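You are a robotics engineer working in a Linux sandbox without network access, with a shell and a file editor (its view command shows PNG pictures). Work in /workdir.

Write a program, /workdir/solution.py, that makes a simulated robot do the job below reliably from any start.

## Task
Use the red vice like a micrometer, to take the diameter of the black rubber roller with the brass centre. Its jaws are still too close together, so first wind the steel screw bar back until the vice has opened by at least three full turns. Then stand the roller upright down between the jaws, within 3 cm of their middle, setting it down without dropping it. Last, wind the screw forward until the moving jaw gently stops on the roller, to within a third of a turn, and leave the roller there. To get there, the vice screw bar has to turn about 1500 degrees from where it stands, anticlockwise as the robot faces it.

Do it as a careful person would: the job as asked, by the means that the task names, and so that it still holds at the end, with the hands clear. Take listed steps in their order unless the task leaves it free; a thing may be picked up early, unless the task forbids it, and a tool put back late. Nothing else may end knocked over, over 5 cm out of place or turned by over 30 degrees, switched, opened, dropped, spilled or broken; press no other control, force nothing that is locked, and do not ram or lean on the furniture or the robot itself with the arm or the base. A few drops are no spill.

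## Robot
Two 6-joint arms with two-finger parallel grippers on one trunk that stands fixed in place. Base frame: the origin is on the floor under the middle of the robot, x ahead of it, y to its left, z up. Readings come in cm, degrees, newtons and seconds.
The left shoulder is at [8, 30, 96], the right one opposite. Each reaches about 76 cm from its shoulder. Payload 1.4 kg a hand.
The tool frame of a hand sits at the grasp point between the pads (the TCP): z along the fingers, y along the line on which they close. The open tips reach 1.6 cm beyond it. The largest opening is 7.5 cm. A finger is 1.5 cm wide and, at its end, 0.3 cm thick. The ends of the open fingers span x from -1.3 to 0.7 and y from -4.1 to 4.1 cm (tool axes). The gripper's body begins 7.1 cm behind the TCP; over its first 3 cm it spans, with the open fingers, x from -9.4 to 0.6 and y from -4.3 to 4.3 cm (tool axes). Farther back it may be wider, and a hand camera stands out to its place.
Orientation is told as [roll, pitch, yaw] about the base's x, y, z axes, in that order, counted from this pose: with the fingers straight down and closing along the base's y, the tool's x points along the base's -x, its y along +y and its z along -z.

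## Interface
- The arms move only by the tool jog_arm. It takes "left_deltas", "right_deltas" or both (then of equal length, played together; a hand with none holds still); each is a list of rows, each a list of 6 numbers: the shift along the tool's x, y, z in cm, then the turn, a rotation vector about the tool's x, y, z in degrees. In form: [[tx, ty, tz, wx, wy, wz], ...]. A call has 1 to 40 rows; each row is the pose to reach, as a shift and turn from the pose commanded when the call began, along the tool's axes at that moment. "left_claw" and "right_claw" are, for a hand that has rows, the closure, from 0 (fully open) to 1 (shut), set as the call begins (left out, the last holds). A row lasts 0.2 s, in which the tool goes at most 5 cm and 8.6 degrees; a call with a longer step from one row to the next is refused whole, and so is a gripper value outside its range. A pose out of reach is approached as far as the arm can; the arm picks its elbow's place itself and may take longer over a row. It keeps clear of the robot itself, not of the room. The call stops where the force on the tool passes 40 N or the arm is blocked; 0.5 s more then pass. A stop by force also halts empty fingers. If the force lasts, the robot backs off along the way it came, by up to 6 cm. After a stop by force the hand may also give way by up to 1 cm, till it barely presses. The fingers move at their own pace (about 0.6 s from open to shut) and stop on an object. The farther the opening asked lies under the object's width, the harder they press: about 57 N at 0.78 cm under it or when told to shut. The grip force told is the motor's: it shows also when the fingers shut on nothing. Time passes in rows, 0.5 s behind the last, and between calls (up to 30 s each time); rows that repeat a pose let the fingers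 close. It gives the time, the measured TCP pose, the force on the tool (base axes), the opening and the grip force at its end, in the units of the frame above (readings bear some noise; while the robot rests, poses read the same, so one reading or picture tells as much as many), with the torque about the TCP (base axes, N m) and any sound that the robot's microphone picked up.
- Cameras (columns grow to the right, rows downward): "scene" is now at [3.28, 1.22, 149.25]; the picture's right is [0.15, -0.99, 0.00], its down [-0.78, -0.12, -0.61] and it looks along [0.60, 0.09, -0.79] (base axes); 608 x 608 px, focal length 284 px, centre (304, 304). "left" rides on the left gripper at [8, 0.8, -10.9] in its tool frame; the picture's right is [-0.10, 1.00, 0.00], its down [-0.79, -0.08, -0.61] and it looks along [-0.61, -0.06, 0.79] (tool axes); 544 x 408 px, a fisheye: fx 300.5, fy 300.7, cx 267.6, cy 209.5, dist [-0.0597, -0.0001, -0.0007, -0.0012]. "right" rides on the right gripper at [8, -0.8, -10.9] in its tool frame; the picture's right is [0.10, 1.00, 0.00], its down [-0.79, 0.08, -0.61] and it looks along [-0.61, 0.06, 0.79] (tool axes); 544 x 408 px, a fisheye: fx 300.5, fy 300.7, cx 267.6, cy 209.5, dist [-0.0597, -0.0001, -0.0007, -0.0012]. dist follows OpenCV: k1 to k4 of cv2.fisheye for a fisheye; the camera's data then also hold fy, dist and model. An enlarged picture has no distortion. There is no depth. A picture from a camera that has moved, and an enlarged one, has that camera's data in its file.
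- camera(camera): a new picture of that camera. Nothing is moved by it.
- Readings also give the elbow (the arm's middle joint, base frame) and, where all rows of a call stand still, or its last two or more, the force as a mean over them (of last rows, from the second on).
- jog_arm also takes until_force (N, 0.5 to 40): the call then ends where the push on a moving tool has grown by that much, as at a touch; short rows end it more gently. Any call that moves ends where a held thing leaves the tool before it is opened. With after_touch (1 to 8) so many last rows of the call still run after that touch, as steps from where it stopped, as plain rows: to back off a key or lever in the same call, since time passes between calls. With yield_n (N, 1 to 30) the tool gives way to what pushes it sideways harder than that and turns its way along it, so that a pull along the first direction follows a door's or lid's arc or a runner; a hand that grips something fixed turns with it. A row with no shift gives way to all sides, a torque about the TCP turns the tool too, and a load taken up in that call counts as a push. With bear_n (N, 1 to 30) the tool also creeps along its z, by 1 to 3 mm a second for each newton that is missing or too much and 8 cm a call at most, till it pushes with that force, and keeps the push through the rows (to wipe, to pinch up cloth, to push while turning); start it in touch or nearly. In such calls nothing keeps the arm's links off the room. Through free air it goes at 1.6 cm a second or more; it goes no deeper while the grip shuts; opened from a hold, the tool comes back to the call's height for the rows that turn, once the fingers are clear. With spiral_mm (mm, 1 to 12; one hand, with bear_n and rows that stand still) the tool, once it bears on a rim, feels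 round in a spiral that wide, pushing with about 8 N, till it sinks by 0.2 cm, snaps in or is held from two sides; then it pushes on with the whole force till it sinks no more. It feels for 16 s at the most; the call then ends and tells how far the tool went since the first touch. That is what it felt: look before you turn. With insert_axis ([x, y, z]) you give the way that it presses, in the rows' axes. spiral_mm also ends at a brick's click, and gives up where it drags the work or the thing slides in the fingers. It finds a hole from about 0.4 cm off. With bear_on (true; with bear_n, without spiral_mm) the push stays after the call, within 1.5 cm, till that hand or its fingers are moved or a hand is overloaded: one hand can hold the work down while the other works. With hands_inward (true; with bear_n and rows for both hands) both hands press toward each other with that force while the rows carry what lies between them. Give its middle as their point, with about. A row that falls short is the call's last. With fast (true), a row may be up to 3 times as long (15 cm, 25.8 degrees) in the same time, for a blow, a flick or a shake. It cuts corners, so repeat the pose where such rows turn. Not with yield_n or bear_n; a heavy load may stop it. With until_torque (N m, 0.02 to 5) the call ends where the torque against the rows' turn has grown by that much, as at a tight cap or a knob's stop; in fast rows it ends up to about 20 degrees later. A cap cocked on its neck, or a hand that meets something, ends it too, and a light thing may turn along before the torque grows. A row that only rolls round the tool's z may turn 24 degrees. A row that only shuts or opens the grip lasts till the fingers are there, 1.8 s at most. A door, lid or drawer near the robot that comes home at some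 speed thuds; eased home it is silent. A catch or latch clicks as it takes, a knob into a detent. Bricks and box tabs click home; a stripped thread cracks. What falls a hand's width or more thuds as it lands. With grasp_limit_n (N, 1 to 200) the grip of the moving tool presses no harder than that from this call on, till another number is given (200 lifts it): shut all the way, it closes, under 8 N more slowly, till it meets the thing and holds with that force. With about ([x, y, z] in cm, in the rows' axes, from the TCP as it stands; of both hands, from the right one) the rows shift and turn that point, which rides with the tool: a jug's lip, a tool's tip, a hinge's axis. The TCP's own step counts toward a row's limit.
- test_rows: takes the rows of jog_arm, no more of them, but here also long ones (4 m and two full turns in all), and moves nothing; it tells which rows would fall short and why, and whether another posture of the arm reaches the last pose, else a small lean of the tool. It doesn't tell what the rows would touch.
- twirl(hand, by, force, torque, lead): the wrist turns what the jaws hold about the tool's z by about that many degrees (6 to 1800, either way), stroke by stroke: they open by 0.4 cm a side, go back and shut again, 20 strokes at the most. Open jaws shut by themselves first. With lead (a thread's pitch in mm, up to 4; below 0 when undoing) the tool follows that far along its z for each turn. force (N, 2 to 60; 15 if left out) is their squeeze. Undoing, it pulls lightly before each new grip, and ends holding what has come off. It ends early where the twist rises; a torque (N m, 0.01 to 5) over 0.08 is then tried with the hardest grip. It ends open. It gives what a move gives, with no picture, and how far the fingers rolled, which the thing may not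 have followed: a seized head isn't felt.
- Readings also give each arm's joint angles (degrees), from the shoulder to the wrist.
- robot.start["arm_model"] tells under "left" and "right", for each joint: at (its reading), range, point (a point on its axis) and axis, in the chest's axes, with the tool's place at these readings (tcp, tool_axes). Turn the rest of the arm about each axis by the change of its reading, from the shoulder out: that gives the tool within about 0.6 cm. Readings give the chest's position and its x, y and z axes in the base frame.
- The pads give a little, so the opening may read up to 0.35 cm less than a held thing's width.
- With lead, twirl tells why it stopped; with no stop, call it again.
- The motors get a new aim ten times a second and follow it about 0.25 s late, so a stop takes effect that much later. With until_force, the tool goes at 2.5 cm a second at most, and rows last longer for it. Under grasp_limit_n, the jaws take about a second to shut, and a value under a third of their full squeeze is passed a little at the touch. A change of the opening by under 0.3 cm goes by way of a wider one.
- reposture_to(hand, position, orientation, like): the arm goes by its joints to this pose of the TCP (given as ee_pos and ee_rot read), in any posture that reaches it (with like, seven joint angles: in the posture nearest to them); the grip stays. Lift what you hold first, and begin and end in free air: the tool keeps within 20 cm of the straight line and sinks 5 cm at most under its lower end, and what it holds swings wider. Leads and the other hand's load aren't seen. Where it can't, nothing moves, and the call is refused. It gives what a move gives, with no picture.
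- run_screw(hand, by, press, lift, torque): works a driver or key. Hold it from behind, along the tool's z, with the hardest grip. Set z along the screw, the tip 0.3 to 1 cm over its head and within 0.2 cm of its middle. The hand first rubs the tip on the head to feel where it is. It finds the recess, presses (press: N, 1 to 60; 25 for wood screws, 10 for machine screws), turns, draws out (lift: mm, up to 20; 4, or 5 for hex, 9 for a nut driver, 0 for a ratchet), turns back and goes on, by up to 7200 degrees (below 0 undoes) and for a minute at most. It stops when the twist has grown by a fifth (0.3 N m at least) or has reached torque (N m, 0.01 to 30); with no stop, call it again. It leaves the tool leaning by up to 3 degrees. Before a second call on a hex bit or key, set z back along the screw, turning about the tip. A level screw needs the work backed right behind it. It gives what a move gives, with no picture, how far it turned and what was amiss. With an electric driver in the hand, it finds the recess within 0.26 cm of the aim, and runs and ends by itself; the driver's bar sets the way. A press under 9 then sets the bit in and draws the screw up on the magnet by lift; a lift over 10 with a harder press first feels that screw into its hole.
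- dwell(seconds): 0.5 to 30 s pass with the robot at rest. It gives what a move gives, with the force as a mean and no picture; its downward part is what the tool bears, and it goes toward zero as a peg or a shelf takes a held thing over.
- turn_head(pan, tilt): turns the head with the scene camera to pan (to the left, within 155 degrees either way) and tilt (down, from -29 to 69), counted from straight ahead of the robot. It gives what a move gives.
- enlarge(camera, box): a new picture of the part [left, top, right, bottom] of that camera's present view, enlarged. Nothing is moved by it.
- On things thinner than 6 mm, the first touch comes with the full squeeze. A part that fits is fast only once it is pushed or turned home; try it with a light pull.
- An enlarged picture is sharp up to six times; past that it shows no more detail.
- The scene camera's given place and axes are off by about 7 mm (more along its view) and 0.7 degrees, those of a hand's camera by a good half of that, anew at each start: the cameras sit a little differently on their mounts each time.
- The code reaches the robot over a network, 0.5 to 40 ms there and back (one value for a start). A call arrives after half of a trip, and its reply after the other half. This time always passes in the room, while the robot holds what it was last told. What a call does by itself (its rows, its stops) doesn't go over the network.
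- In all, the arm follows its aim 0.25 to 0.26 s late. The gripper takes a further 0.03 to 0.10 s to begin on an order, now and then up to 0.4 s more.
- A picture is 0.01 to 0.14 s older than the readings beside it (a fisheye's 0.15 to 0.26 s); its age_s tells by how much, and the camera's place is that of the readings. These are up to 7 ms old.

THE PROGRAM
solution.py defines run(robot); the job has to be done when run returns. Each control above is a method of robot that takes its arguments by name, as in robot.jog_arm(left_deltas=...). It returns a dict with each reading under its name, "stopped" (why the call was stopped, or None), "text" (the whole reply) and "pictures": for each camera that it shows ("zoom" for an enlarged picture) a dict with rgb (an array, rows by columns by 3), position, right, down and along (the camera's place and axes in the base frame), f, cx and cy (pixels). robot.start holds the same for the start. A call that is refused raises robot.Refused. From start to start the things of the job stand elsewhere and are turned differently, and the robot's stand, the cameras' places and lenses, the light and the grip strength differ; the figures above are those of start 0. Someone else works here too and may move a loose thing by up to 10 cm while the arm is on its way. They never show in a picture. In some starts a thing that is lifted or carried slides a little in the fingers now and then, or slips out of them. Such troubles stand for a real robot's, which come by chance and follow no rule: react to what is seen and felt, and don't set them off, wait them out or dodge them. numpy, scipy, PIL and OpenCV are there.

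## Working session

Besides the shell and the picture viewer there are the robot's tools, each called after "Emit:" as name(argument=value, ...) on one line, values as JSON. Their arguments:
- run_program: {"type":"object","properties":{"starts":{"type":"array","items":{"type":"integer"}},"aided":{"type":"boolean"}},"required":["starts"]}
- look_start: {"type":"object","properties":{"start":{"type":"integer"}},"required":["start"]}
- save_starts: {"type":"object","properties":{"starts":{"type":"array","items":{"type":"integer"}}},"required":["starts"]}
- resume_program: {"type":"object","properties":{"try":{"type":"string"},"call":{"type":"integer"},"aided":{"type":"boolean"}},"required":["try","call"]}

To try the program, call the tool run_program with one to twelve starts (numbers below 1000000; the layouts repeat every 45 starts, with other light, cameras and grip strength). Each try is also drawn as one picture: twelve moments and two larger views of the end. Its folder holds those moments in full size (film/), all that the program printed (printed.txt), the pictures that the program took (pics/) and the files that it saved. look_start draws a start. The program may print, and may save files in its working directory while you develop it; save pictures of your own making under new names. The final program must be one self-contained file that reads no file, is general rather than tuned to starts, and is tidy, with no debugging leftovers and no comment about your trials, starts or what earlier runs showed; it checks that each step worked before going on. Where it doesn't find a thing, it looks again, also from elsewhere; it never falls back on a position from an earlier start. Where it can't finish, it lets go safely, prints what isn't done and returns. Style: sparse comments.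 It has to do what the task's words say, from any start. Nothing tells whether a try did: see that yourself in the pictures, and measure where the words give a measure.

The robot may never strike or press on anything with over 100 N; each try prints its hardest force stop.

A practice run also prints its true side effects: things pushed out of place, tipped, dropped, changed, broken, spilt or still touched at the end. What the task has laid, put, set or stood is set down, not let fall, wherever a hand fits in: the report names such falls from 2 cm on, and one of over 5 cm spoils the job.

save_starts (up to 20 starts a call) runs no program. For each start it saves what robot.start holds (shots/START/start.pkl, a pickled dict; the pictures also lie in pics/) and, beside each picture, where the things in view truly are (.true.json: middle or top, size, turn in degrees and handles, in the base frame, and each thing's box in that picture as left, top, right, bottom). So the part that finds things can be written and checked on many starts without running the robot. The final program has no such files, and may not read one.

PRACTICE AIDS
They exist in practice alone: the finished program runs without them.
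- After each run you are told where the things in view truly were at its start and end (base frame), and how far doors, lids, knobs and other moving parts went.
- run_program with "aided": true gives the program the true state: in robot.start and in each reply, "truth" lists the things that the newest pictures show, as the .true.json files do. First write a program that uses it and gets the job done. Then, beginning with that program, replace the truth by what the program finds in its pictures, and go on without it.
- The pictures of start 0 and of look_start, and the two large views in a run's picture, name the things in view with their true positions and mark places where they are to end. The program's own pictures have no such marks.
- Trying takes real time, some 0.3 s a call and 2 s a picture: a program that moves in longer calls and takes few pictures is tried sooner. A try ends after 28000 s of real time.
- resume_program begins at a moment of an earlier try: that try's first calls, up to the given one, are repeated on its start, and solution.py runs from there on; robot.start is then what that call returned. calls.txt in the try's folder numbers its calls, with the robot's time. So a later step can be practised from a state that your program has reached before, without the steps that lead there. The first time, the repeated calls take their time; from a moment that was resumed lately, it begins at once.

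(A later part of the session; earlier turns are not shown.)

```bash
cd /workdir; cat src/b_vision.py
```

```text
# ---------------------------------------------------------------- pictures

class View:
    """A picture with its camera, and the maps in which edges are sought."""

    def __init__(self, picture, shift=0.0):
        self.rgb = np.asarray(picture["rgb"])
        self.eye = np.asarray(picture["position"], float) + shift
        self.axes = np.array([picture[k] for k in ("right", "down", "along")], float)
        self.f = np.array([picture["f"], picture.get("fy", picture["f"])], float)
        self.centre = np.array([picture["cx"], picture["cy"]], float)
        self.dist = picture["dist"] if picture.get("model") == "fisheye" else None
        self.size = np.array(self.rgb.shape[1::-1])
        self.smooth = cv2.GaussianBlur(self.rgb.astype(np.float32), (0, 0), 0.8)
        self.value = self.smooth.max(2)
        self.chroma = self.smooth[..., 0] - self.smooth[..., 1:].max(2)
        self.redness = self.chroma / (self.smooth[..., 0] + 15)
        self.hidden = np.zeros(self.value.shape, np.uint8)
        if self.dist is not None:
            rows, cols = np.indices(self.value.shape)
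            self.hidden[np.hypot(cols - self.centre[0], rows - self.centre[1]) > 0.92 * self.f[0]] = 1

    def _bend(self, t):
        return 1 + sum(k * t ** (2 * i + 2) for i, k in enumerate(self.dist))

    def project(self, points):
        c = (np.asarray(points, float) - self.eye) @ self.axes.T
        if self.dist is None:
            return self.centre + self.f * c[..., :2] / np.maximum(c[..., 2:], 1e-3)
        r = np.linalg.norm(c[..., :2], axis=-1, keepdims=True) + 1e-9
        t = np.minimum(np.arctan2(r, c[..., 2:]), 1.5)
        return self.centre + self.f * c[..., :2] / r * t * self._bend(t)

    def ray(self, pixel):
        xy = (np.asarray(pixel, float) - self.centre) / self.f
        if self.dist is None:
            return unit(np.append(xy, 1) @ self.axes)
        t = r = np.linalg.norm(xy) + 1e-9
        for _ in range(8):
            t = r / self._bend(t)
        return unit(np.append(xy / r * np.sin(t), np.cos(t)) @ self.axes)

    def scale_at(self, point):
        """Pixels to the centimetre."""
        depth = np.linalg.norm(point - self.eye) if self.dist is not None else (point - self.eye) @ self.axes[2]
        return self.f[0] / max(depth, 5.0)

    def sample(self, image, pixels, order=1, outside=np.nan):
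        return map_coordinates(image, [pixels[..., 1] - 0.5, pixels[..., 0] - 0.5], order=order, cval=outside)

    def shows(self, pixels):
        return self.sample(self.hidden, pixels, 0, 1) == 0

    def paint(self, mask, corners, value=1):
        """Fill in the outline of a convex body."""
        a, b = np.triu_indices(len(corners), 1) if self.dist is not None and len(corners) < 20 else (0, 0)
        points = np.vstack([corners, *(corners[a] * k + corners[b] * (1 - k) for k in (0.25, 0.5, 0.75))])
        pixels = np.clip(self.project(points) - 0.5, -3000, 3000)
        cv2.fillConvexPoly(mask, cv2.convexHull(np.round(pixels * 8).astype(np.int32)), value, shift=3)
        return mask

    def hide(self, corners, margin=3):
        mask = self.paint(np.zeros_like(self.hidden), corners)
        self.hidden |= cv2.dilate(mask, np.ones((2 * margin + 1,) * 2, np.uint8))

    def red_step(self, pixels):
        red = self.sample(self.redness, pixels)
        return self.sample(self.chroma, pixels), (red[:, :-12] > 0.33) & (red[:, 12:] < 0.3)

    def dark_step(self, pixels):
        value, red = self.sample(self.value, pixels), self.sample(self.redness, pixels)
        inner, outer = value[:, :-12], value[:, 12:]
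        return -value, (inner < 115) & (red[:, :-12] < 0.25) & (outer > 1.3 * inner + 10)


def find_edges(view, cue, pixels, normals, reach):
    """For each outline point, how far along its normal the picture's edge lies."""
    steps = np.arange(-reach - 3, reach + 3.01, 0.5)
    probes = pixels[:, None] + normals[:, None] * steps[None, :, None]
    level, plausible = cue(probes)
    shown = view.shows(probes)
    drop, steps = np.nan_to_num(level[:, 5:-7] - level[:, 7:-5]), steps[6:-6]
    peak = (drop >= np.roll(drop, 1, 1)) & (drop >= np.roll(drop, -1, 1)) & (drop > 3)
    peak &= plausible & shown[:, :-12] & shown[:, 12:]
    peak[:, [0, -1]] = False
    merit = np.where(peak, np.sqrt(np.abs(drop)) * np.exp(-(steps / reach) ** 2), 0)
    rows, best = np.arange(len(pixels)), np.clip(merit.argmax(1), 1, len(steps) - 2)
    a, b, c = (drop[rows, best + k] for k in (-1, 0, 1))
    offset = steps[best] + 0.5 * np.clip(0.5 * (a - c) / np.minimum(a - 2 * b + c, -1e-6), -1, 1)
    return offset, merit[rows, best] > 0, shown[:, reach * 2] & shown[:, reach * 2 + 12]


Fit = namedtuple("Fit", "x share count doubt")


def fit_outline(view, cue, outline, spread, scale, reach, start=None):
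    """Adjust parameters (zero give or take spread) until a model's outline lies on the picture's edges.

    outline(x) gives a function from parameters to points, and the outline's tangents and outward normals.
    """
    spread = np.asarray(spread, float)
    x = np.zeros(len(spread)) if start is None else np.array(start, float)
    nothing = Fit(x, 0.0, 0, spread)
    for window in [*np.geomspace(max(reach * scale, 4), 3, 10), 3, 3]:
        window = int(round(window))
        points, tangents, outward = outline(x)
        here = points(x)
        if len(here) < 8:
            return nothing
        pixels = view.project(here)
        normals = unit(view.project(here + 0.05 * tangents) - pixels)[:, ::-1] * [-1, 1]
        normals *= np.sign(((view.project(here + 0.05 * outward) - pixels) * normals).sum(1))[:, None]
        offset, found, shown = find_edges(view, cue, pixels, normals, window)
        if found.sum() < 8:
            return nothing
        J = np.stack([((view.project(points(x + 0.01 * e)) - pixels) * normals).sum(1) / 0.01
                      for e in np.eye(len(x))], 1)[found]
        step = np.zeros(len(x))
        for _ in range(6):
            weight = 1 / (1 + ((offset[found] - J @ step) / (0.3 * window)) ** 2) / (0.7 * window) ** 2
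            information = (J.T * weight) @ J + np.diag(spread ** -2.0)
            step = np.linalg.solve(information, (J.T * weight) @ offset[found] - x / spread ** 2)
        x = x + step
    good = int((found & (np.abs(offset) < max(1.3, 0.09 * scale))).sum())
    return Fit(x, good / max(shown.sum(), 1), good, np.sqrt(np.diag(np.linalg.inv(information))))


def nudged(pose, x, pivot=(0, 0, 0)):
    """The pose moved by x[:3] and turned by x[3:6] about pivot, all in its own axes."""
    spin = rotation(x[3:6])
    return pose.carry(Pose(x[:3] + pivot - spin @ pivot, spin))


# ---------------------------------------------------------------- the vice in pictures

VICE_EDGES = [along_edges(part.edges, 0.5) for part in VICE]
VICE_POINTS, VICE_TANGENTS = (np.vstack(column) for column in zip(*VICE_EDGES))
VICE_MOVES = np.concatenate([np.full(len(e[0]), part.moves) for part, e in zip(VICE, VICE_EDGES)])


def first_hit(eye, targets, gap):
    """Distance to the vice along the rays to the targets, and whether it is red there."""
    parts = VICE + [TABLE]
    hits = np.array([part.hit(eye, unit(targets - eye), gap) for part in parts])
    depth = hits.min(0)
    return depth, np.array([part.red for part in parts])[hits.argmin(0)] & np.isfinite(depth)


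def red_mask(view, pose, gap):
    mask = np.zeros_like(view.hidden)
    for part in VICE[:-1]:
        view.paint(mask, pose.place(part.corners - X * gap * part.moves), int(part.red))
    return mask > 0


def fit_vice(view, guess, gap, shift, tilt, slack):
    """The vice's pose and gap near a guess, with the fit; shift, tilt and slack say how near."""
    pivot = np.array([-gap / 2, 0, 3.0])

    def outline(x):
        pose, opening = nudged(guess, x, pivot), gap + x[6]
        eye, points = pose.local(view.eye), VICE_POINTS - np.outer(VICE_MOVES, X * opening)
        side = unit(np.cross(VICE_TANGENTS, points - eye))
        (d0, r0), (d1, r1), (_, r2), (_, r3) = (first_hit(eye, points + side * s, opening)
                                                for s in (0.01, -0.01, 0.25, -0.25))
        keep = (np.maximum(d0, d1) > np.linalg.norm(points - eye, axis=1) - 0.15)
        keep &= (r0 != r1) & (r0 == r2) & (r1 == r3)
        outward = side * np.where(r0, -1, 1)[:, None]
        return (lambda y: nudged(guess, y, pivot).place(VICE_POINTS[keep] - np.outer(VICE_MOVES[keep], X * (gap + y[6]))),
                VICE_TANGENTS[keep] @ pose.R.T, outward[keep] @ pose.R.T)

    spread = [shift] * 3 + [tilt] * 3 + [slack]
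    scale = view.scale_at(guess.place(pivot))
    starts = [np.zeros(3)] + [sign * shift * axis for axis in (Y, Z, X) for sign in (1, -1)]
    best = None
    for start in starts:
        fit = fit_outline(view, view.red_step, outline, spread, scale, min(shift + 0.5, 2.5), np.r_[start, 0, 0, 0, 0])
        if best is None or fit.share * fit.count > best.share * best.count:
            best = fit
        if best.share > 0.7 and best.count > 50:
            break
    return nudged(guess, best.x, pivot), gap + best.x[6], best


def red_blobs(view, join):
    """Masks of the picture's red patches, the largest first."""
    red = (view.redness > 0.33).astype(np.uint8)
    count, labels = cv2.connectedComponents(cv2.dilate(red, np.ones((join, join), np.uint8)))
    areas = np.bincount(labels[red > 0], minlength=count)
    return [(labels == k) & (red > 0) for k in np.argsort(-areas)[:6] if k and areas[k] > 150]


def blob_centre(mask):
    return np.argwhere(mask).mean(0)[::-1] + 0.5


def match_vice(view, blob):
    """Rough poses and gaps of a level vice that would fill this red patch, the likeliest first."""
    centre, area = blob_centre(blob), blob.sum()
    ray = view.ray(centre)
    matches = []
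    for yaw, gap in itertools.product(bearing(ray) + np.arange(-100, 101, 10), (2.5, 5.0, 7.5)):
        pose = Pose(view.eye + ray * 15 * view.f[0] / np.sqrt(area), rotation(Z * yaw))
        for _ in range(3):
            mask = red_mask(view, pose, gap)
            if not mask.any():
                break
            far = np.linalg.norm(pose.p - view.eye)
            moved = pose.p + (ray - view.ray(blob_centre(mask))) * far
            pose = Pose(view.eye + (moved - view.eye) * np.sqrt(mask.sum() / area), pose.R)
        mask = red_mask(view, pose, gap)
        matches.append(((mask & blob).sum() / (mask | blob).sum(), pose, gap))
    return sorted(matches, key=lambda match: -match[0])


def bar_angle(view, vice, gap):
    """The direction of the screw bar (modulo 180), and how clearly it stands out."""
    angles = np.arange(0, 360, 2.0)
    radii, across = np.arange(2.0, 7.0, 0.2), np.arange(-0.7, 0.71, 0.07)
    hub, eye = -X * (gap + BAR_OUT), vice.local(view.eye)
    grey = view.smooth.mean(2)
    strength = []
    for angle in angles:
        axis = bar_direction(angle)
        side = unit(np.cross(axis, hub - eye))
        points = hub + radii[:, None, None] * axis + across[None, :, None] * side
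        pixels = view.project(vice.place(points))
        shown = view.shows(pixels).all(1)
        if shown.sum() < 8:
            strength.append(np.nan)
            continue
        slope = np.diff(view.sample(grey, pixels[shown]), axis=1)
        strength.append(np.sqrt(np.abs(np.median(slope, 0))).mean() ** 2)
    both = np.reshape(strength, (2, -1))
    score = np.sqrt(np.nan_to_num(np.where(np.isnan(both), both[::-1] / 2, both)).prod(0))
    best = score.argmax()
    off = wrap(angles[:90] - angles[best], 180)
    near = np.abs(off) <= 8
    weight = np.maximum(score[near] - 0.6 * score[best], 0) + 1e-9
    return angles[best] + off[near] @ weight / weight.sum(), score[best] / (score[np.abs(off) > 16].max() + 1e-6)


# ---------------------------------------------------------------- roller and fingers in pictures

def fit_roller(view, guess, spread, reach, vice, gap):
    """The roller's pose (origin in its foot) near a guess, with the fit; the vice may hide a part."""
    pivot = Z * ROLLER_HEIGHT / 2

    def outline(x):
        pose = nudged(guess, np.append(x, 0), pivot)
        eye = pose.local(view.eye)
        sight = unit(pivot - eye)
        first = unit(np.cross(sight, [0.3, 0.5, 0.8]))
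        flat = (ROLLER - eye) @ np.array([first, np.cross(sight, first)]).T / ((ROLLER - eye) @ sight)[:, None]
        hull = ROLLER[cv2.convexHull((1000 * flat).astype(np.float32), returnPoints=False)[:, 0]]
        points, tangents = along_edges(zip(hull, np.roll(hull, -1, 0)), 0.4)
        side = unit(np.cross(tangents, points - eye))
        side *= np.sign(((points - pivot) * side).sum(1))[:, None]
        depth = np.min([first_hit(vice.local(view.eye), vice.local(pose.place(points + s * side)), gap)[0]
                        for s in (0.3, -0.3)], 0)
        keep = depth > np.linalg.norm(points - eye, axis=1) - 1.5
        return (lambda y: nudged(guess, np.append(y, 0), pivot).place(points[keep]),
                tangents[keep] @ pose.R.T, side[keep] @ pose.R.T)

    fit = fit_outline(view, view.dark_step, outline, spread, view.scale_at(guess.place(pivot)), reach)
    return nudged(guess, np.append(fit.x, 0), pivot), fit


def dark_blobs(view):
    """Masks of the dark, colourless patches that are thick enough to be the roller."""
    usual = np.percentile(view.value[view.hidden == 0], 70)
    dark = ((view.value < 0.5 * usual) & (view.redness < 0.25) & (view.hidden == 0)).astype(np.uint8)
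    dark = cv2.morphologyEx(dark, cv2.MORPH_OPEN, np.ones((7, 7), np.uint8))
    count, labels, stats, _ = cv2.connectedComponentsWithStats(dark)
    return [labels == k for k in range(1, count) if stats[k, cv2.CC_STAT_AREA] > 200]


def shows_brass(view, roller):
    ring = np.vstack([np.insert(circle(r, 16), 2, ROLLER_HEIGHT, axis=1) for r in (0.5, 0.7, 0.9)])
    pixels = view.project(roller.place(ring))
    red, green, blue = (view.sample(view.smooth[..., k], pixels) for k in range(3))
    return np.mean((red > 1.3 * blue + 8) & (green > 1.15 * blue + 5)) > 0.2


def standing_roller(view, vice, gap):
    """Where in the vice's frame the roller stands, on the bench or between the jaws; or None."""
    eye, found = vice.local(view.eye), []
    for blob in dark_blobs(view):
        ray = view.ray(blob_centre(blob)) @ vice.R
        for floor, above in itertools.product((BENCH, SLIDE_TOP), (4.0, 5.5, 7.0)):
            centre = eye + ray * (floor + above - eye[2]) / min(ray[2], -0.05)
            area = blob.sum() / view.scale_at(vice.place(centre)) ** 2
            fits_there = centre[0] > 0 if floor == BENCH else -gap < centre[0] < 0 and abs(centre[1]) < 6
            if fits_there and 10 < area < 110:
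                guess = vice.carry(Pose(centre - Z * above, np.eye(3)))
                pose, fit = fit_roller(view, guess, [1.5, 1.5, 0.1, 1, 1], 1.2, vice, gap)
                log("  roller?", vice.local(pose.p), round(fit.share, 2), fit.count, shows_brass(view, pose), round(area))
                if fit.share > 0.55 and fit.count > 20 and shows_brass(view, pose):
                    found.append((fit.share * fit.count, vice.inverse().carry(pose)))
    return max(found, key=lambda pair: pair[0])[1] if found else None


def finger_bodies(opening):
    """Corners of the two fingers and the gripper's body, in the tool's frame."""
    h = opening / 2
    finger = np.array([(0.65, h, 1.6), (-0.5, h, 1.6), (0.65, h + 0.3, 1.6), (-0.5, h + 0.3, 1.6),
                       (0.4, h + 1.3, -2.6), (-1.6, h, -7), (-1.6, h + 2.8, -6.2), (-6.5, h, -5), (-6.5, h, -7)])
    body = np.array(list(itertools.product((-9.4, 0.6), (-5, 5), (-10, -7))))
    return [finger, finger * [1, -1, 1], body]


def fit_fingers(view, tool, opening):
    """How far the hand's camera sits from its stated place (tool axes), judged by the fingertips."""
    h = opening / 2
    inner = np.array([(0.6, h, 1.6), (-0.5, h, 1.6), (-2.0, h, 0.1)])
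    outer = np.array([(0.65, h + 0.27, 1.6), (0.5, h + 0.97, -1.5)])
    points, tangents = along_edges([(inner[0], inner[1]), (inner[1], inner[2]), (outer[0], outer[1])], 0.15)
    outward = np.where(points[:, 1:2] > h + 0.1, Y, -Y)
    points, tangents, outward = (np.vstack([a, a * [1, -1, 1]]) for a in (points, tangents, outward))

    def outline(_):
        return lambda y: tool.place(points - y), tangents @ tool.R.T, outward @ tool.R.T

    starts = [np.array([x, y, 0.0]) for x in (0, 0.7, -0.7) for y in (0, 0.5, -0.5)]
    return max((fit_outline(view, view.dark_step, outline, [0.5] * 3, view.scale_at(tool.p), 0.7, start)
                for start in starts), key=lambda fit: fit.share)
```

```bash
cd /workdir; cat src/c_arm.py
```

```text
# ---------------------------------------------------------------- arms

SHOULDER_HEIGHT, SHOULDER_AHEAD, UPPER_ARM, FOREARM, ELBOW_BEND = 96.0, 2.0, 26.4, 25.23, 13.8
WRIST_LINK, HAND_LENGTH, HAND_OFFSET = 7.39, 16.65, 4.36
CAMERA_PLACE, CAMERA_AXIS = np.array([8.0, 0.0, -10.9]), unit(np.array([-0.61, 0.0, 0.79]))
JOINT_LOW = np.array([-140, -85, 26, -88, -88, -118])
JOINT_HIGH = np.array([140, 118, 175, 88, 88, 118])
JOINT_STIFFNESS = np.array([8000, 8000, 8000, 1000, 1000, 1000])  # N cm per radian


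def hand_spheres(opening):
    """Centres (tool frame) and radii of balls that fill the fingers, and of those that fill the rest."""
    h = opening / 2
    finger = [(0.45, 0.15, 1.4, 0.25), (-0.4, 0.15, 1.4, 0.25), (0.35, 0.25, 0.4, 0.3), (-1.4, 0.2, 0.4, 0.3),
              (0.25, 0.35, -0.7, 0.4), (-2.4, 0.3, -0.7, 0.4), (0.1, 0.5, -1.9, 0.5), (-3.4, 0.4, -2, 0.5),
              (-0.1, 0.7, -3.3, 0.7), (-0.5, 1, -5, 1), (-5, 0.6, -4.5, 1)]
    fingers = [(x, s * (h + y), z, r) for x, y, z, r in finger for s in (1, -1)]
    rest = [(x, y, -8.3, 1.5) for x in (-0.9, -7.9) for y in (-3.8, 0, 3.8)]
    rest += [(-4.4, 0, -12, 3.0), (-4.4, 0, -16.6, 3.2), (8.7, 0.9, -12, 1.7), (8.7, -0.9, -12, 1.7)]
    rest += [(x, 0, -12.2, 0.9) for x in (0, 2, 4, 6)]
    return np.array(fingers), np.array(rest)


class Arm:
    def __init__(self, robot, side):
        self.robot, self.side = robot, side
        self.sign = 1 if side == "left" else -1
        self.base = np.array([6.0, 30.0 * self.sign, SHOULDER_HEIGHT])
        self.camera_shift, self.camera_share = np.zeros(3), 0.0
        self.vice, self.drift, self.twist = None, np.zeros(3), np.eye(3)
        self.sag = Pose(np.zeros(3), np.eye(3))
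        self.read(robot.start)
        self.aim = self.pose

    def read(self, reply):
        def get(name):
            return np.array(reply[f"{self.side}_{name}"], float)

        R = Rotation.from_euler("xyz", get("ee_rot"), degrees=True).as_matrix() @ FINGERS_DOWN
        self.pose = Pose(get("ee_pos"), R)
        self.force, self.opening = get("contact_force"), float(get("gripper_width"))
        return reply

    def joints(self, p, R):
        """Joint angles for tool poses (arrays of them too); the elbow's is below its range when out of reach."""
        x, z = R[..., 0], R[..., 2]
        w = p - z * HAND_LENGTH - x * HAND_OFFSET - self.base
        swing = np.arctan2(w[..., 1], w[..., 0])
        out = np.stack([np.cos(swing), np.sin(swing), 0 * swing], -1)
        pitch = (np.arctan2((z * out).sum(-1), z[..., 2]) + 1) % (2 * np.pi) - 1
        side = np.arcsin(np.clip((z * np.cross(Z, out)).sum(-1), -1, 1))
        r = np.hypot(w[..., 0], w[..., 1]) - SHOULDER_AHEAD - WRIST_LINK * np.sin(pitch)
        h = w[..., 2] - WRIST_LINK * np.cos(pitch)
        c = (r * r + h * h - UPPER_ARM ** 2 - FOREARM ** 2) / (2 * UPPER_ARM * FOREARM)
        bend = np.arccos(np.clip(c, -1, 1)) - np.maximum(c - 1, 0) * 5
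        lift = np.arctan2(r, h) - np.arctan2(FOREARM * np.sin(bend), UPPER_ARM + FOREARM * np.cos(bend))
        x0 = out * np.cos(pitch)[..., None] - Z * np.sin(pitch)[..., None]
        roll = np.arctan2((np.cross(z, x0) * x).sum(-1), (x0 * x).sum(-1))
        elbow = bend + np.radians(ELBOW_BEND)
        return np.degrees(np.stack([swing, lift, elbow, pitch - lift - elbow, side, roll], -1))

    def links(self, q):
        """Elbow, wrist and tool pose for joint angles (arrays of them too)."""
        swing, lift, elbow, pitch, side, roll = (np.radians(q[..., k:k + 1]) for k in range(6))
        out = X * np.cos(swing) + Y * np.sin(swing)

        def slope(a):
            return out * np.sin(a) + Z * np.cos(a)

        at_elbow = self.base + out * SHOULDER_AHEAD + UPPER_ARM * slope(lift)
        at_wrist = at_elbow + FOREARM * slope(lift + elbow - np.radians(ELBOW_BEND))
        ahead, x0 = slope(lift + elbow + pitch), slope(lift + elbow + pitch + np.pi / 2)
        z = ahead * np.cos(side) + np.cross(Z, out) * np.sin(side)
        x = x0 * np.cos(roll) + np.cross(z, x0) * np.sin(roll)
        tcp = at_wrist + WRIST_LINK * ahead + HAND_LENGTH * z + HAND_OFFSET * x
        return at_elbow, at_wrist, Pose(tcp, np.stack([x, np.cross(z, x), z], -1))

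    def give(self, q, point, force):
        """How far the joints' aims have to run ahead for a point of the tool to press with this force."""
        here = self.links(q)[2].place(point)
        levers = np.stack([self.links(q + 0.1 * e)[2].place(point) - here for e in np.eye(6)], -2) / np.radians(0.1)
        return np.degrees(levers @ force / JOINT_STIFFNESS)

    def pressing(self, pose, point, force):
        """The aim under which the soft arm stands at the pose while the point presses with the force."""
        q = np.clip(self.joints(*pose), JOINT_LOW, JOINT_HIGH)
        free, loaded = (self.links(angles)[2] for angles in (q, q + self.give(q, point, force)))
        return pose.carry(free.inverse().carry(loaded))

    def slack(self, pose, point=None, force=None):
        """Degrees left to the nearest joint limit."""
        q = self.joints(*pose)
        ahead = q if force is None else q + self.give(q, point, force)
        return np.minimum(np.minimum(q, ahead) - JOINT_LOW, JOINT_HIGH - np.maximum(q, ahead)).min(-1)

    def over_plate(self, pose):
        """Room between the robot's own base plate and the hand and wrist."""
        wrist = self.links(self.joints(*pose))[1]
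        return np.minimum(room(hand_spheres(0.0)[1], pose, [ROBOT_PLATE]), ROBOT_PLATE.distance(wrist) - 4.5)

    def pulled_in(self, inner):
        """A pose in the vice's frame, drawn toward the shoulder as far as the arm's length demands."""
        for _ in range(20):
            q = self.joints(*self.outer(inner))
            out = turned(rotation(np.multiply.outer(q[..., 0], Z)), X) @ self.vice.R
            inner = inner.shifted(-0.4 * out * (q[..., 2:3] < JOINT_LOW[2]))
        return inner

    def sweep(self, start, end):
        """Poses from start to end with every joint moving evenly."""
        a, b = self.joints(*start), self.joints(*end)
        n = int(np.abs(b - a).max() / 2) + 1
        fine = [Pose(*pose) for pose in zip(*self.links(a + np.outer(np.arange(1, n + 1) / n, b - a))[2])]
        poses = [start]
        for pose, following in zip(fine[:-1], fine[1:]):
            if len(line(poses[-1], following, 4.0, 7.5)) > 1:
                poses += line(poses[-1], pose, 4.5, 8.0)
        return poses[1:] + line(poses[-1], end, 4.5, 8.0)

    def follow(self, poses, claw=None, **options):
        """Go through the poses; False if the arm stopped or fell short on the way."""
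        for first in range(0, len(poses), 40):
            batch = poses[first:first + 40]
            call = {f"{self.side}_deltas": [[*map(float, self.aim.local(p)), *map(float, turn_vector(self.aim.R.T @ R))]
                                            for p, R in batch]}
            if claw is not None:
                call[f"{self.side}_claw"] = float(claw)
            reply = self.read(self.robot.jog_arm(**call, **options))
            dump(self, batch[-1], reply)
            if reply["stopped"] or any(key.startswith(f"{self.side} hand out of reach") for key in reply):
                self.aim = self.pose
                return False
            self.aim = batch[-1]
        return True

    def go(self, pose, step=3.0, **options):
        return self.follow(line(self.aim, pose, step), **options)

    def close_in(self, inner, tries=3):
        """Go to a pose in the vice's frame and make up for sag and friction; False if it stays off."""
        goal = self.outer(inner)
        self.go(Pose(goal.p + self.sag.p, self.sag.R @ goal.R), step=1.5)
        for _ in range(tries):
            miss, skew = goal.p - self.pose.p, turn_vector(goal.R @ self.pose.R.T)
            if np.linalg.norm(miss) < 0.25 and np.linalg.norm(skew) < 1.5:
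                break
            self.sag = Pose(np.clip(self.sag.p + 0.8 * miss, -3, 3), rotation(0.6 * skew.clip(-4, 4)) @ self.sag.R)
            self.go(Pose(goal.p + self.sag.p, self.sag.R @ goal.R))
        log("  close_in", self.inner().p, "miss", inner.p - self.inner().p, "sag", self.sag.p, turn_vector(self.sag.R), self.force)
        return np.linalg.norm(goal.p - self.pose.p) < 0.8

    def grip(self, opening, **options):
        return self.follow([self.aim] * 5, claw=np.clip(1 - opening / FULL_OPENING, 0, 1), **options)

    def picture(self):
        """A picture of the hand's camera, with the fingers masked out."""
        self.read(self.robot.dwell(seconds=0.5))
        picture = self.robot.camera(camera=self.side)["pictures"][self.side]
        self.calibrate(picture)
        view = View(picture, self.pose.R @ self.camera_shift)
        for corners in finger_bodies(self.opening):
            view.hide(self.pose.place(corners))
        return view

    def calibrate(self, picture):
        if self.camera_share < 0.85 and self.opening > FULL_OPENING - 0.2:
            fit = fit_fingers(View(picture), self.pose, self.opening)
            if fit.share > max(self.camera_share, 0.5):
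                self.camera_shift, self.camera_share = fit.x - Z * 0.1, fit.share

    def rest_pose(self):
        return Pose(np.array([20.0, 48.0 * self.sign, 104.0]), attitude(52 * self.sign, 60))

    def outer(self, inner):
        """The pose to command for one in the vice's frame."""
        p, R = self.vice.carry(inner)
        return Pose(p + self.drift, self.twist @ R)

    def inner(self, pose=None):
        p, R = pose or self.pose
        return self.vice.inverse().carry(Pose(p - self.drift, self.twist.T @ R))

    def vice_as_read(self):
        return self.pose.carry(self.inner().inverse())

    def settle_on(self, seen):
        """Take up the error of the readings, given the vice's pose as the hand's camera sees it."""
        p, R = self.vice.carry(seen.inverse().carry(self.pose))
        self.drift, self.twist = self.pose.p - p, self.pose.R @ R.T
```

```bash
cd /workdir; cat src/d_crank.py src/d_grasp.py src/e_job.py src/x_dev.py
```

```text
# ---------------------------------------------------------------- pushing the bar round

CRANK_RADIUS, CRANK_DEPTH, BAR_RADIUS = 6.2, 1.5, 0.45
ENTRY_LAG, STAND_OFF, NODE = 30, 4.0, 15
TIP_CORNERS = np.array([(x, y, 1.6) for x in (0.65, -0.5) for y in (0.3, -0.3)])
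TIP_EDGES = np.array([(x, y * s, 1.0) for x, y in ((0.06, -0.24), (1.0, -0.1)) for s in (1, -1)])
CRANK_GRID = np.stack(np.meshgrid(np.arange(-50, 51, 10), np.arange(-10, 51, 10), np.arange(-120, 121, 15),
                                  indexing="ij"), -1)


def tip_section(R, depth):
    """Where the edges of the shut fingers (tool frame) cross the bar's plane, passed by depth."""
    ahead, steepness = R[..., 0, :] @ TIP_CORNERS.T, np.maximum(R[..., 0, :] @ TIP_EDGES.T, 0.3)
    return TIP_CORNERS - TIP_EDGES * ((ahead - ahead.mean(-1, keepdims=True) + depth) / steepness)[..., None]


def pushing_pose(R, angle, sense, gap):
    """The tool's pose (vice frame) with the fingers against a bar at this angle, and their point of touch."""
    push, section = bar_direction(angle + 90 * sense), tip_section(R, CRANK_DEPTH)
    weight = np.exp(turned(section, push @ R) / 0.3)[..., None]
    point = (weight * section).sum(-2) / weight.sum(-2)
    touch = bar_direction(angle) * CRANK_RADIUS - push * BAR_RADIUS - X * (gap + BAR_OUT)
    return Pose(touch - turned(R, point), R), point


class Crank:
    """A half turn of the bar from the angle first on, with the hand's yaw, dip and roll along it."""

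    def __init__(self, arm, sense, first, course):
        self.arm, self.sense, self.first, self.course = arm, sense, first, np.array(course, float)

    def pose(self, angle, gap):
        nodes = np.arange(len(self.course)) * NODE - ENTRY_LAG
        R = attitude(*(np.interp(self.sense * (angle - self.first), nodes, column) for column in self.course.T))
        return pushing_pose(R, angle, self.sense, gap)

    def front(self, tool, gap, near):
        """The angle of a bar that lies against the fingers of this tool."""
        corners = tool.place(tip_section(tool.R, tool.place(TIP_CORNERS)[:, 0].mean() + gap + BAR_OUT))
        return near + self.sense * max(self.sense * wrap(bar_bearing(corner) - near)
                                       + np.degrees(BAR_RADIUS / np.hypot(*corner[1:])) for corner in corners)


def crank_costs(arm, sense, angle, gaps):
    """For all attitudes, how badly they suit pushing the bar at this angle, and going in or out there."""
    R = attitude(*CRANK_GRID.reshape(-1, 3).T)
    fingers, rest = hand_spheres(0.0)
    push, edges = bar_direction(angle + 90 * sense), unit(TIP_EDGES) @ np.swapaxes(R, 1, 2)
    (near, point), (far, _) = (pushing_pose(R, angle, sense, gap) for gap in (min(gaps), max(gaps)))
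    drawn_out = arm.outer(far.shifted(-X * STAND_OFF))
    slack = np.minimum(*(arm.slack(arm.outer(pose), point, 7 * arm.vice.R @ push) for pose in (near, far)))
    clearance = np.min([room(fingers, near, VICE[5:], min(gaps)) + 0.5,
                        room(rest, near, VICE[5:] + [TABLE, BAR_SWEEP], min(gaps)),
                        arm.over_plate(arm.outer(far)) - 0.5], 0)
    slope = np.degrees(np.arctan2(-edges @ push, edges[..., 0])).max(1)
    crowding = shortage(clearance, 2.2, 0.8) + shortage(edges[..., 0].min(1), 0.45, 0.2)
    sideways = np.abs(arm.joints(*arm.outer(far))[:, 4])
    pushing = (crowding + shortage(slack, 15, 3) + shortage(-slope, -10, -45) + shortage(-sideways, -45, -80)
               + 2 * (1 - R[..., 0] @ push) + 5 * (1 - R[:, 0, 2]))
    to_jaw = unit(arm.vice.place([-max(gaps) - 2, 0, 2]) - drawn_out.place(CAMERA_PLACE))
    aside = np.degrees(np.arccos((to_jaw * turned(drawn_out.R, CAMERA_AXIS)).sum(1)))
    entering = (crowding + shortage(arm.slack(drawn_out), 12, 2) + shortage(arm.over_plate(drawn_out), 2.5, 1)
                + 0.3 * np.maximum(aside - 25, 0))
    return pushing.reshape(CRANK_GRID.shape[:3]), entering.reshape(CRANK_GRID.shape[:3])


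def plan_crank(arms, sense, gaps):
    """The arm, half circle and gently changing attitudes that push the bar most safely."""
    best, least = None, FORBIDDEN
    for arm in arms:
        costs = {angle: crank_costs(arm, sense, angle, gaps) for angle in range(0, 360, NODE)}
        for first in costs:
            totals = []
            for ahead in range(-ENTRY_LAG, 181, NODE):
                pushing, entering = costs[(first + sense * ahead) % 360]
                cost = pushing * (ahead >= 0) + entering * (ahead < 0 or ahead == 180)
                totals.append(cost + (np.minimum(totals[-1], minimum_filter(totals[-1], 3, mode="nearest") + 0.5)
                                      if totals else 0))
            if totals[-1].min() < least:
                best, least = (arm, first, totals), totals[-1].min()
    if best is None:
        raise Trouble("neither hand can get at the screw bar")
    arm, first, totals = best
    cells = np.moveaxis(np.indices(CRANK_GRID.shape[:3]), 0, -1)
    path = [np.unravel_index(totals[-1].argmin(), totals[-1].shape)]
    for total in totals[-2::-1]:
        apart = np.abs(cells - path[-1]).max(-1)
        path.append(np.unravel_index((total + np.where(apart > 1, np.inf, 0.5 * apart)).argmin(), total.shape))
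    log("crank", arm.side, sense, first, round(least), [tuple(int(x) for x in CRANK_GRID[cell]) for cell in path[::-1]])
    return Crank(arm, sense, first, [CRANK_GRID[cell] for cell in path[::-1]])


# ---------------------------------------------------------------- holding the roller

CARRY_HEIGHT, RELEASE_OPENING = 16.5, 6.8
SEAT = np.array([-ROLLER_RADIUS - 0.4, 0.0, SLIDE_TOP])
# Dip of the fingers, how far below the roller's top they hold it, and how far short of its axis.
HOLDS = np.array(list(itertools.product(np.arange(15, 56, 2.5), (0.7, 1.1, 1.6, 2.2), (0.0, 0.5, 1.0))))

Move = namedtuple("Move", "cost arm hold pick_yaw place_yaw target")


def holding_pose(foot, yaw, hold):
    dip, below, short = np.asarray(hold).T
    ahead = turned(rotation(np.multiply.outer(yaw, Z)), X)
    p = foot + np.multiply.outer(ROLLER_HEIGHT - below, Z) - ahead * np.asarray(short)[..., None]
    return Pose(p, attitude(yaw, dip))


def hold_costs(arm, foot, gap, opening):
    """For every hold on a roller that stands at foot, the cost of the best yaw and that yaw."""
    yaws = bearing(foot - arm.vice.local(arm.base)) + np.arange(-70, 71, 5)
    pose = holding_pose(foot, np.repeat(yaws, len(HOLDS)), np.tile(HOLDS, (len(yaws), 1)))
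    cost = 0.5 * shortage(arm.slack(arm.outer(pose)), 12, 0) + 0.002 * arm.joints(*arm.outer(pose))[:, 4] ** 2
    fingers, rest = hand_spheres(opening)
    things = VICE + CLUTTER + [TABLE, LEVEL_BAR]
    able = cost < FORBIDDEN
    if able.any():
        low = Pose(pose.p[able], pose.R[able])
        high = arm.pulled_in(low.shifted(Z * 8))
        cost[able] += (shortage(room(fingers, low, things, gap), 1.2, 0.1)
                       + shortage(np.minimum(*(room(rest, at, things, gap) for at in (low, high))), 2.0, 0.0))
    cost = cost.reshape(len(yaws), -1)
    return cost.min(0), yaws[cost.argmin(0)]


def plan_move(arms, foot, target, gap):
    """The best way to take the roller from foot to target with one hold."""
    moves = []
    for arm in arms:
        pick, pick_yaw = hold_costs(arm, foot, gap, FULL_OPENING)
        place, place_yaw = hold_costs(arm, target, gap, RELEASE_OPENING)
        cost = pick + place + 8 * (2.2 - HOLDS[:, 1]) ** 2 + 6 * HOLDS[:, 2] ** 2
        k = cost.argmin()
        moves.append(Move(cost[k], arm, HOLDS[k], pick_yaw[k], place_yaw[k], target))
    return min(moves, key=lambda move: move.cost)


# ---------------------------------------------------------------- the job

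OPENING_TURN = 1450.0


class Job:
    def __init__(self, robot):
        self.robot = robot
        self.arms = [Arm(robot, side) for side in ("left", "right")]
        self.vice = None
        self.bar = self.first_bar = self.first_gap = 0.0

    @property
    def gap(self):
        return self.first_gap + (self.bar - self.first_bar) * PITCH / 360

    # ---- looking

    def scenes(self):
        """The head's view as it stands, then from other sides."""
        yield View(self.robot.camera(camera="scene")["pictures"]["scene"])
        for pan, tilt in ((0, 45), (35, 50), (-35, 50), (70, 45), (-70, 45)):
            self.robot.turn_head(pan=pan, tilt=tilt)
            yield View(self.robot.camera(camera="scene")["pictures"]["scene"])

    def enlarged(self, scene, pixel, half):
        half = int(np.clip(half, 25, scene.size.min() // 2 - 1))
        left, top = (int(c) for c in np.clip(np.subtract(pixel, half), 0, scene.size - 2 * half))
        box = [left, top, left + 2 * half, top + 2 * half]
        return View(self.robot.enlarge(camera="scene", box=box)["pictures"]["zoom"])

    def find_vice(self):
        for scene in self.scenes():
            for blob in red_blobs(scene, 5):
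                view = self.enlarged(scene, blob_centre(blob), 1.4 * np.sqrt(blob.sum()))
                for patch in red_blobs(view, 25)[:1]:
                    for overlap, guess, gap in match_vice(view, patch)[:4]:
                        if overlap < 0.6:
                            break
                        pose, gap, fit = fit_vice(view, guess, gap, 2.5, 5, 2)
                        log("vice", round(overlap, 2), pose.p, round(gap, 2), round(fit.share, 2), fit.count)
                        if fit.share > 0.55 and fit.count > 100 and angle_between(pose.R[:, 2], Z) < 5:
                            self.vice = Pose(pose.p, rotation(Z * bearing(pose.R[:, 0])))
                            self.first_gap = gap
                            self.bar = self.first_bar = bar_angle(view, pose, gap)[0]
                            for arm in self.arms:
                                arm.vice = self.vice
                            return
        raise Trouble("the vice was not found")

    def sight(self, arm, shift=1.0, slack=0.1):
        """Correct an arm by its camera's view of the vice; gives the view and the gap seen, or None."""
        view = arm.picture()
        pose, gap, fit = fit_vice(view, arm.vice_as_read(), self.gap, shift, 2 * shift + 1, slack)
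        good = fit.share > 0.5 and fit.count > 40
        if good:
            arm.settle_on(pose)
        log("sight", good, round(fit.share, 2), fit.count, "gap", round(gap, 2), round(self.gap, 2), arm.drift, turn_vector(arm.twist), fit.doubt[[0, 1, 2, 6]])
        return (view, gap) if good else None

    # ---- the screw

    def push(self, crank, goal):
        """Push the bar on to the goal, learning on the way what force that takes."""
        arm, sense = crank.arm, crank.sense
        front, force = self.bar - sense * ENTRY_LAG, 0.0
        for _ in range(24):
            wanted = front + sense * np.clip(sense * (goal - front), 5, 20)
            pose, point = crank.pose(wanted, self.gap)
            pose, push = arm.outer(pose), self.vice.R @ bar_direction(wanted + 90 * sense)
            arm.go(arm.pressing(pose, point, force * push))
            front = crank.front(arm.inner(), self.gap, wanted)
            softness = (arm.pressing(pose, point, push).place(point) - pose.place(point)) @ push
            force = np.clip(force + 0.8 * sense * np.radians(wanted - front) * CRANK_RADIUS / softness, 0, 10)
            if sense * (front - self.bar) > 0:
                self.bar = front
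            at = arm.inner().place(point) + X * (self.gap + BAR_OUT)
            log("  want %.0f front %.0f true %.0f r %.1f x %.1f force %.1f soft %.2f F %.1f |F| %.0f tilt %.0f" % (wanted, front, true_bar() % 180, np.hypot(*at[1:]), at[0], force, softness, -arm.force @ push, np.linalg.norm(arm.force), angle_between(arm.pose.R[:, 2], pose.R[:, 2])))
            if sense * (goal - front) < 3:
                break
        return front

    def stroke(self, crank, most):
        arm, sense = crank.arm, crank.sense
        ahead = (sense * (self.bar - crank.first) + 15) % 180 - 15
        shift = crank.first + sense * ahead - self.bar
        self.bar, self.first_bar = self.bar + shift, self.first_bar + shift
        entry = crank.pose(self.bar - sense * ENTRY_LAG, self.gap)[0]
        arm.go(arm.outer(entry.shifted(-X * STAND_OFF)))
        seen = self.sight(arm)
        if seen:
            log("bar", np.array(bar_angle(seen[0], arm.vice_as_read(), self.gap)), self.bar % 180, true_bar() % 180)
        arm.go(arm.outer(entry), step=1.5)
        front = self.push(crank, self.bar + sense * min(180 - ahead, most))
        leaving = crank.pose(front - sense * 10, self.gap)[0]
        arm.go(arm.outer(leaving))
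        arm.go(arm.outer(leaving.shifted(-X * STAND_OFF)))
        self.sight(arm)

    def reach_for(self, crank):
        arm = crank.arm
        ready = crank.pose(crank.first - crank.sense * ENTRY_LAG, self.gap)[0].shifted(-X * (STAND_OFF + 2))
        arm.follow(arm.sweep(arm.aim, arm.outer(ready.shifted(Z * 8))))
        arm.go(arm.outer(ready))
        self.sight(arm, 2.0, 0.5)
        arm.grip(0, grasp_limit_n=20)

    def open_vice(self):
        for sense in (1, -1):
            crank = plan_crank(self.arms, sense, (self.gap, self.gap + OPENING_TURN * PITCH / 360))
            self.reach_for(crank)
            for _ in range(2):
                self.stroke(crank, 200)
            arm = crank.arm
            arm.go(arm.aim.shifted(Z * 14 - self.vice.R[:, 0] * 2), claw=0)
            arm.follow(arm.sweep(arm.aim, arm.rest_pose()))


def run(robot):
    robot = Spy(robot)
    job = Job(robot)
    for arm in job.arms:
        arm.calibrate(robot.start["pictures"][arm.side])
        arm.go(arm.pose.shifted(Z * 9))
        arm.follow(arm.sweep(arm.aim, arm.rest_pose()))
    job.find_vice()
    job.open_vice()


# ---- dev
import time, json
np.set_printoptions(precision=2,suppress=True,linewidth=220)
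LOG=open('log.txt','w');DUMP=open('dump.txt','w')
def log(*a): print(*a,file=LOG,flush=True)
def dump(arm,aim,r):
    s=arm.side
    print(json.dumps([s,arm.joints(*aim).tolist(),arm.joints(*arm.pose).tolist(),r[s+'_contact_force'],r[s+'_torque'],r[s+'_joint angles']]),file=DUMP,flush=True)
TRUTH={}
MAX_CALLS=250
class Spy:
    def __init__(s,r):
        s.r=r;s.start=r.start;s.Refused=r.Refused;s.note(r.start);s.n=0;s.t0=time.time()
    def note(s,reply):
        for t in reply.get('truth',[]) or []: TRUTH[t['name']]=t
    def __getattr__(s,n):
        f=getattr(s.r,n)
        def g(**k):
            s.n+=1
            if s.n>MAX_CALLS: raise RuntimeError('watchdog')
            reply=f(**k);s.note(reply)
            if n in('camera','enlarge'): log('PIC call',s.n,n,k.get('camera'),'t',reply.get('t'),'wall',round(time.time()-s.t0))
            if reply.get('stopped'): log('STOPPED call',s.n,n,reply['stopped'])
            for key in reply:
                if 'reach' in key or 'sound' in key or 'heard' in key: log('NOTE call',s.n,key,reply[key])
            return reply
        return g
def true_bar(): return TRUTH.get('vice screw bar',{}).get('now',np.nan)
```

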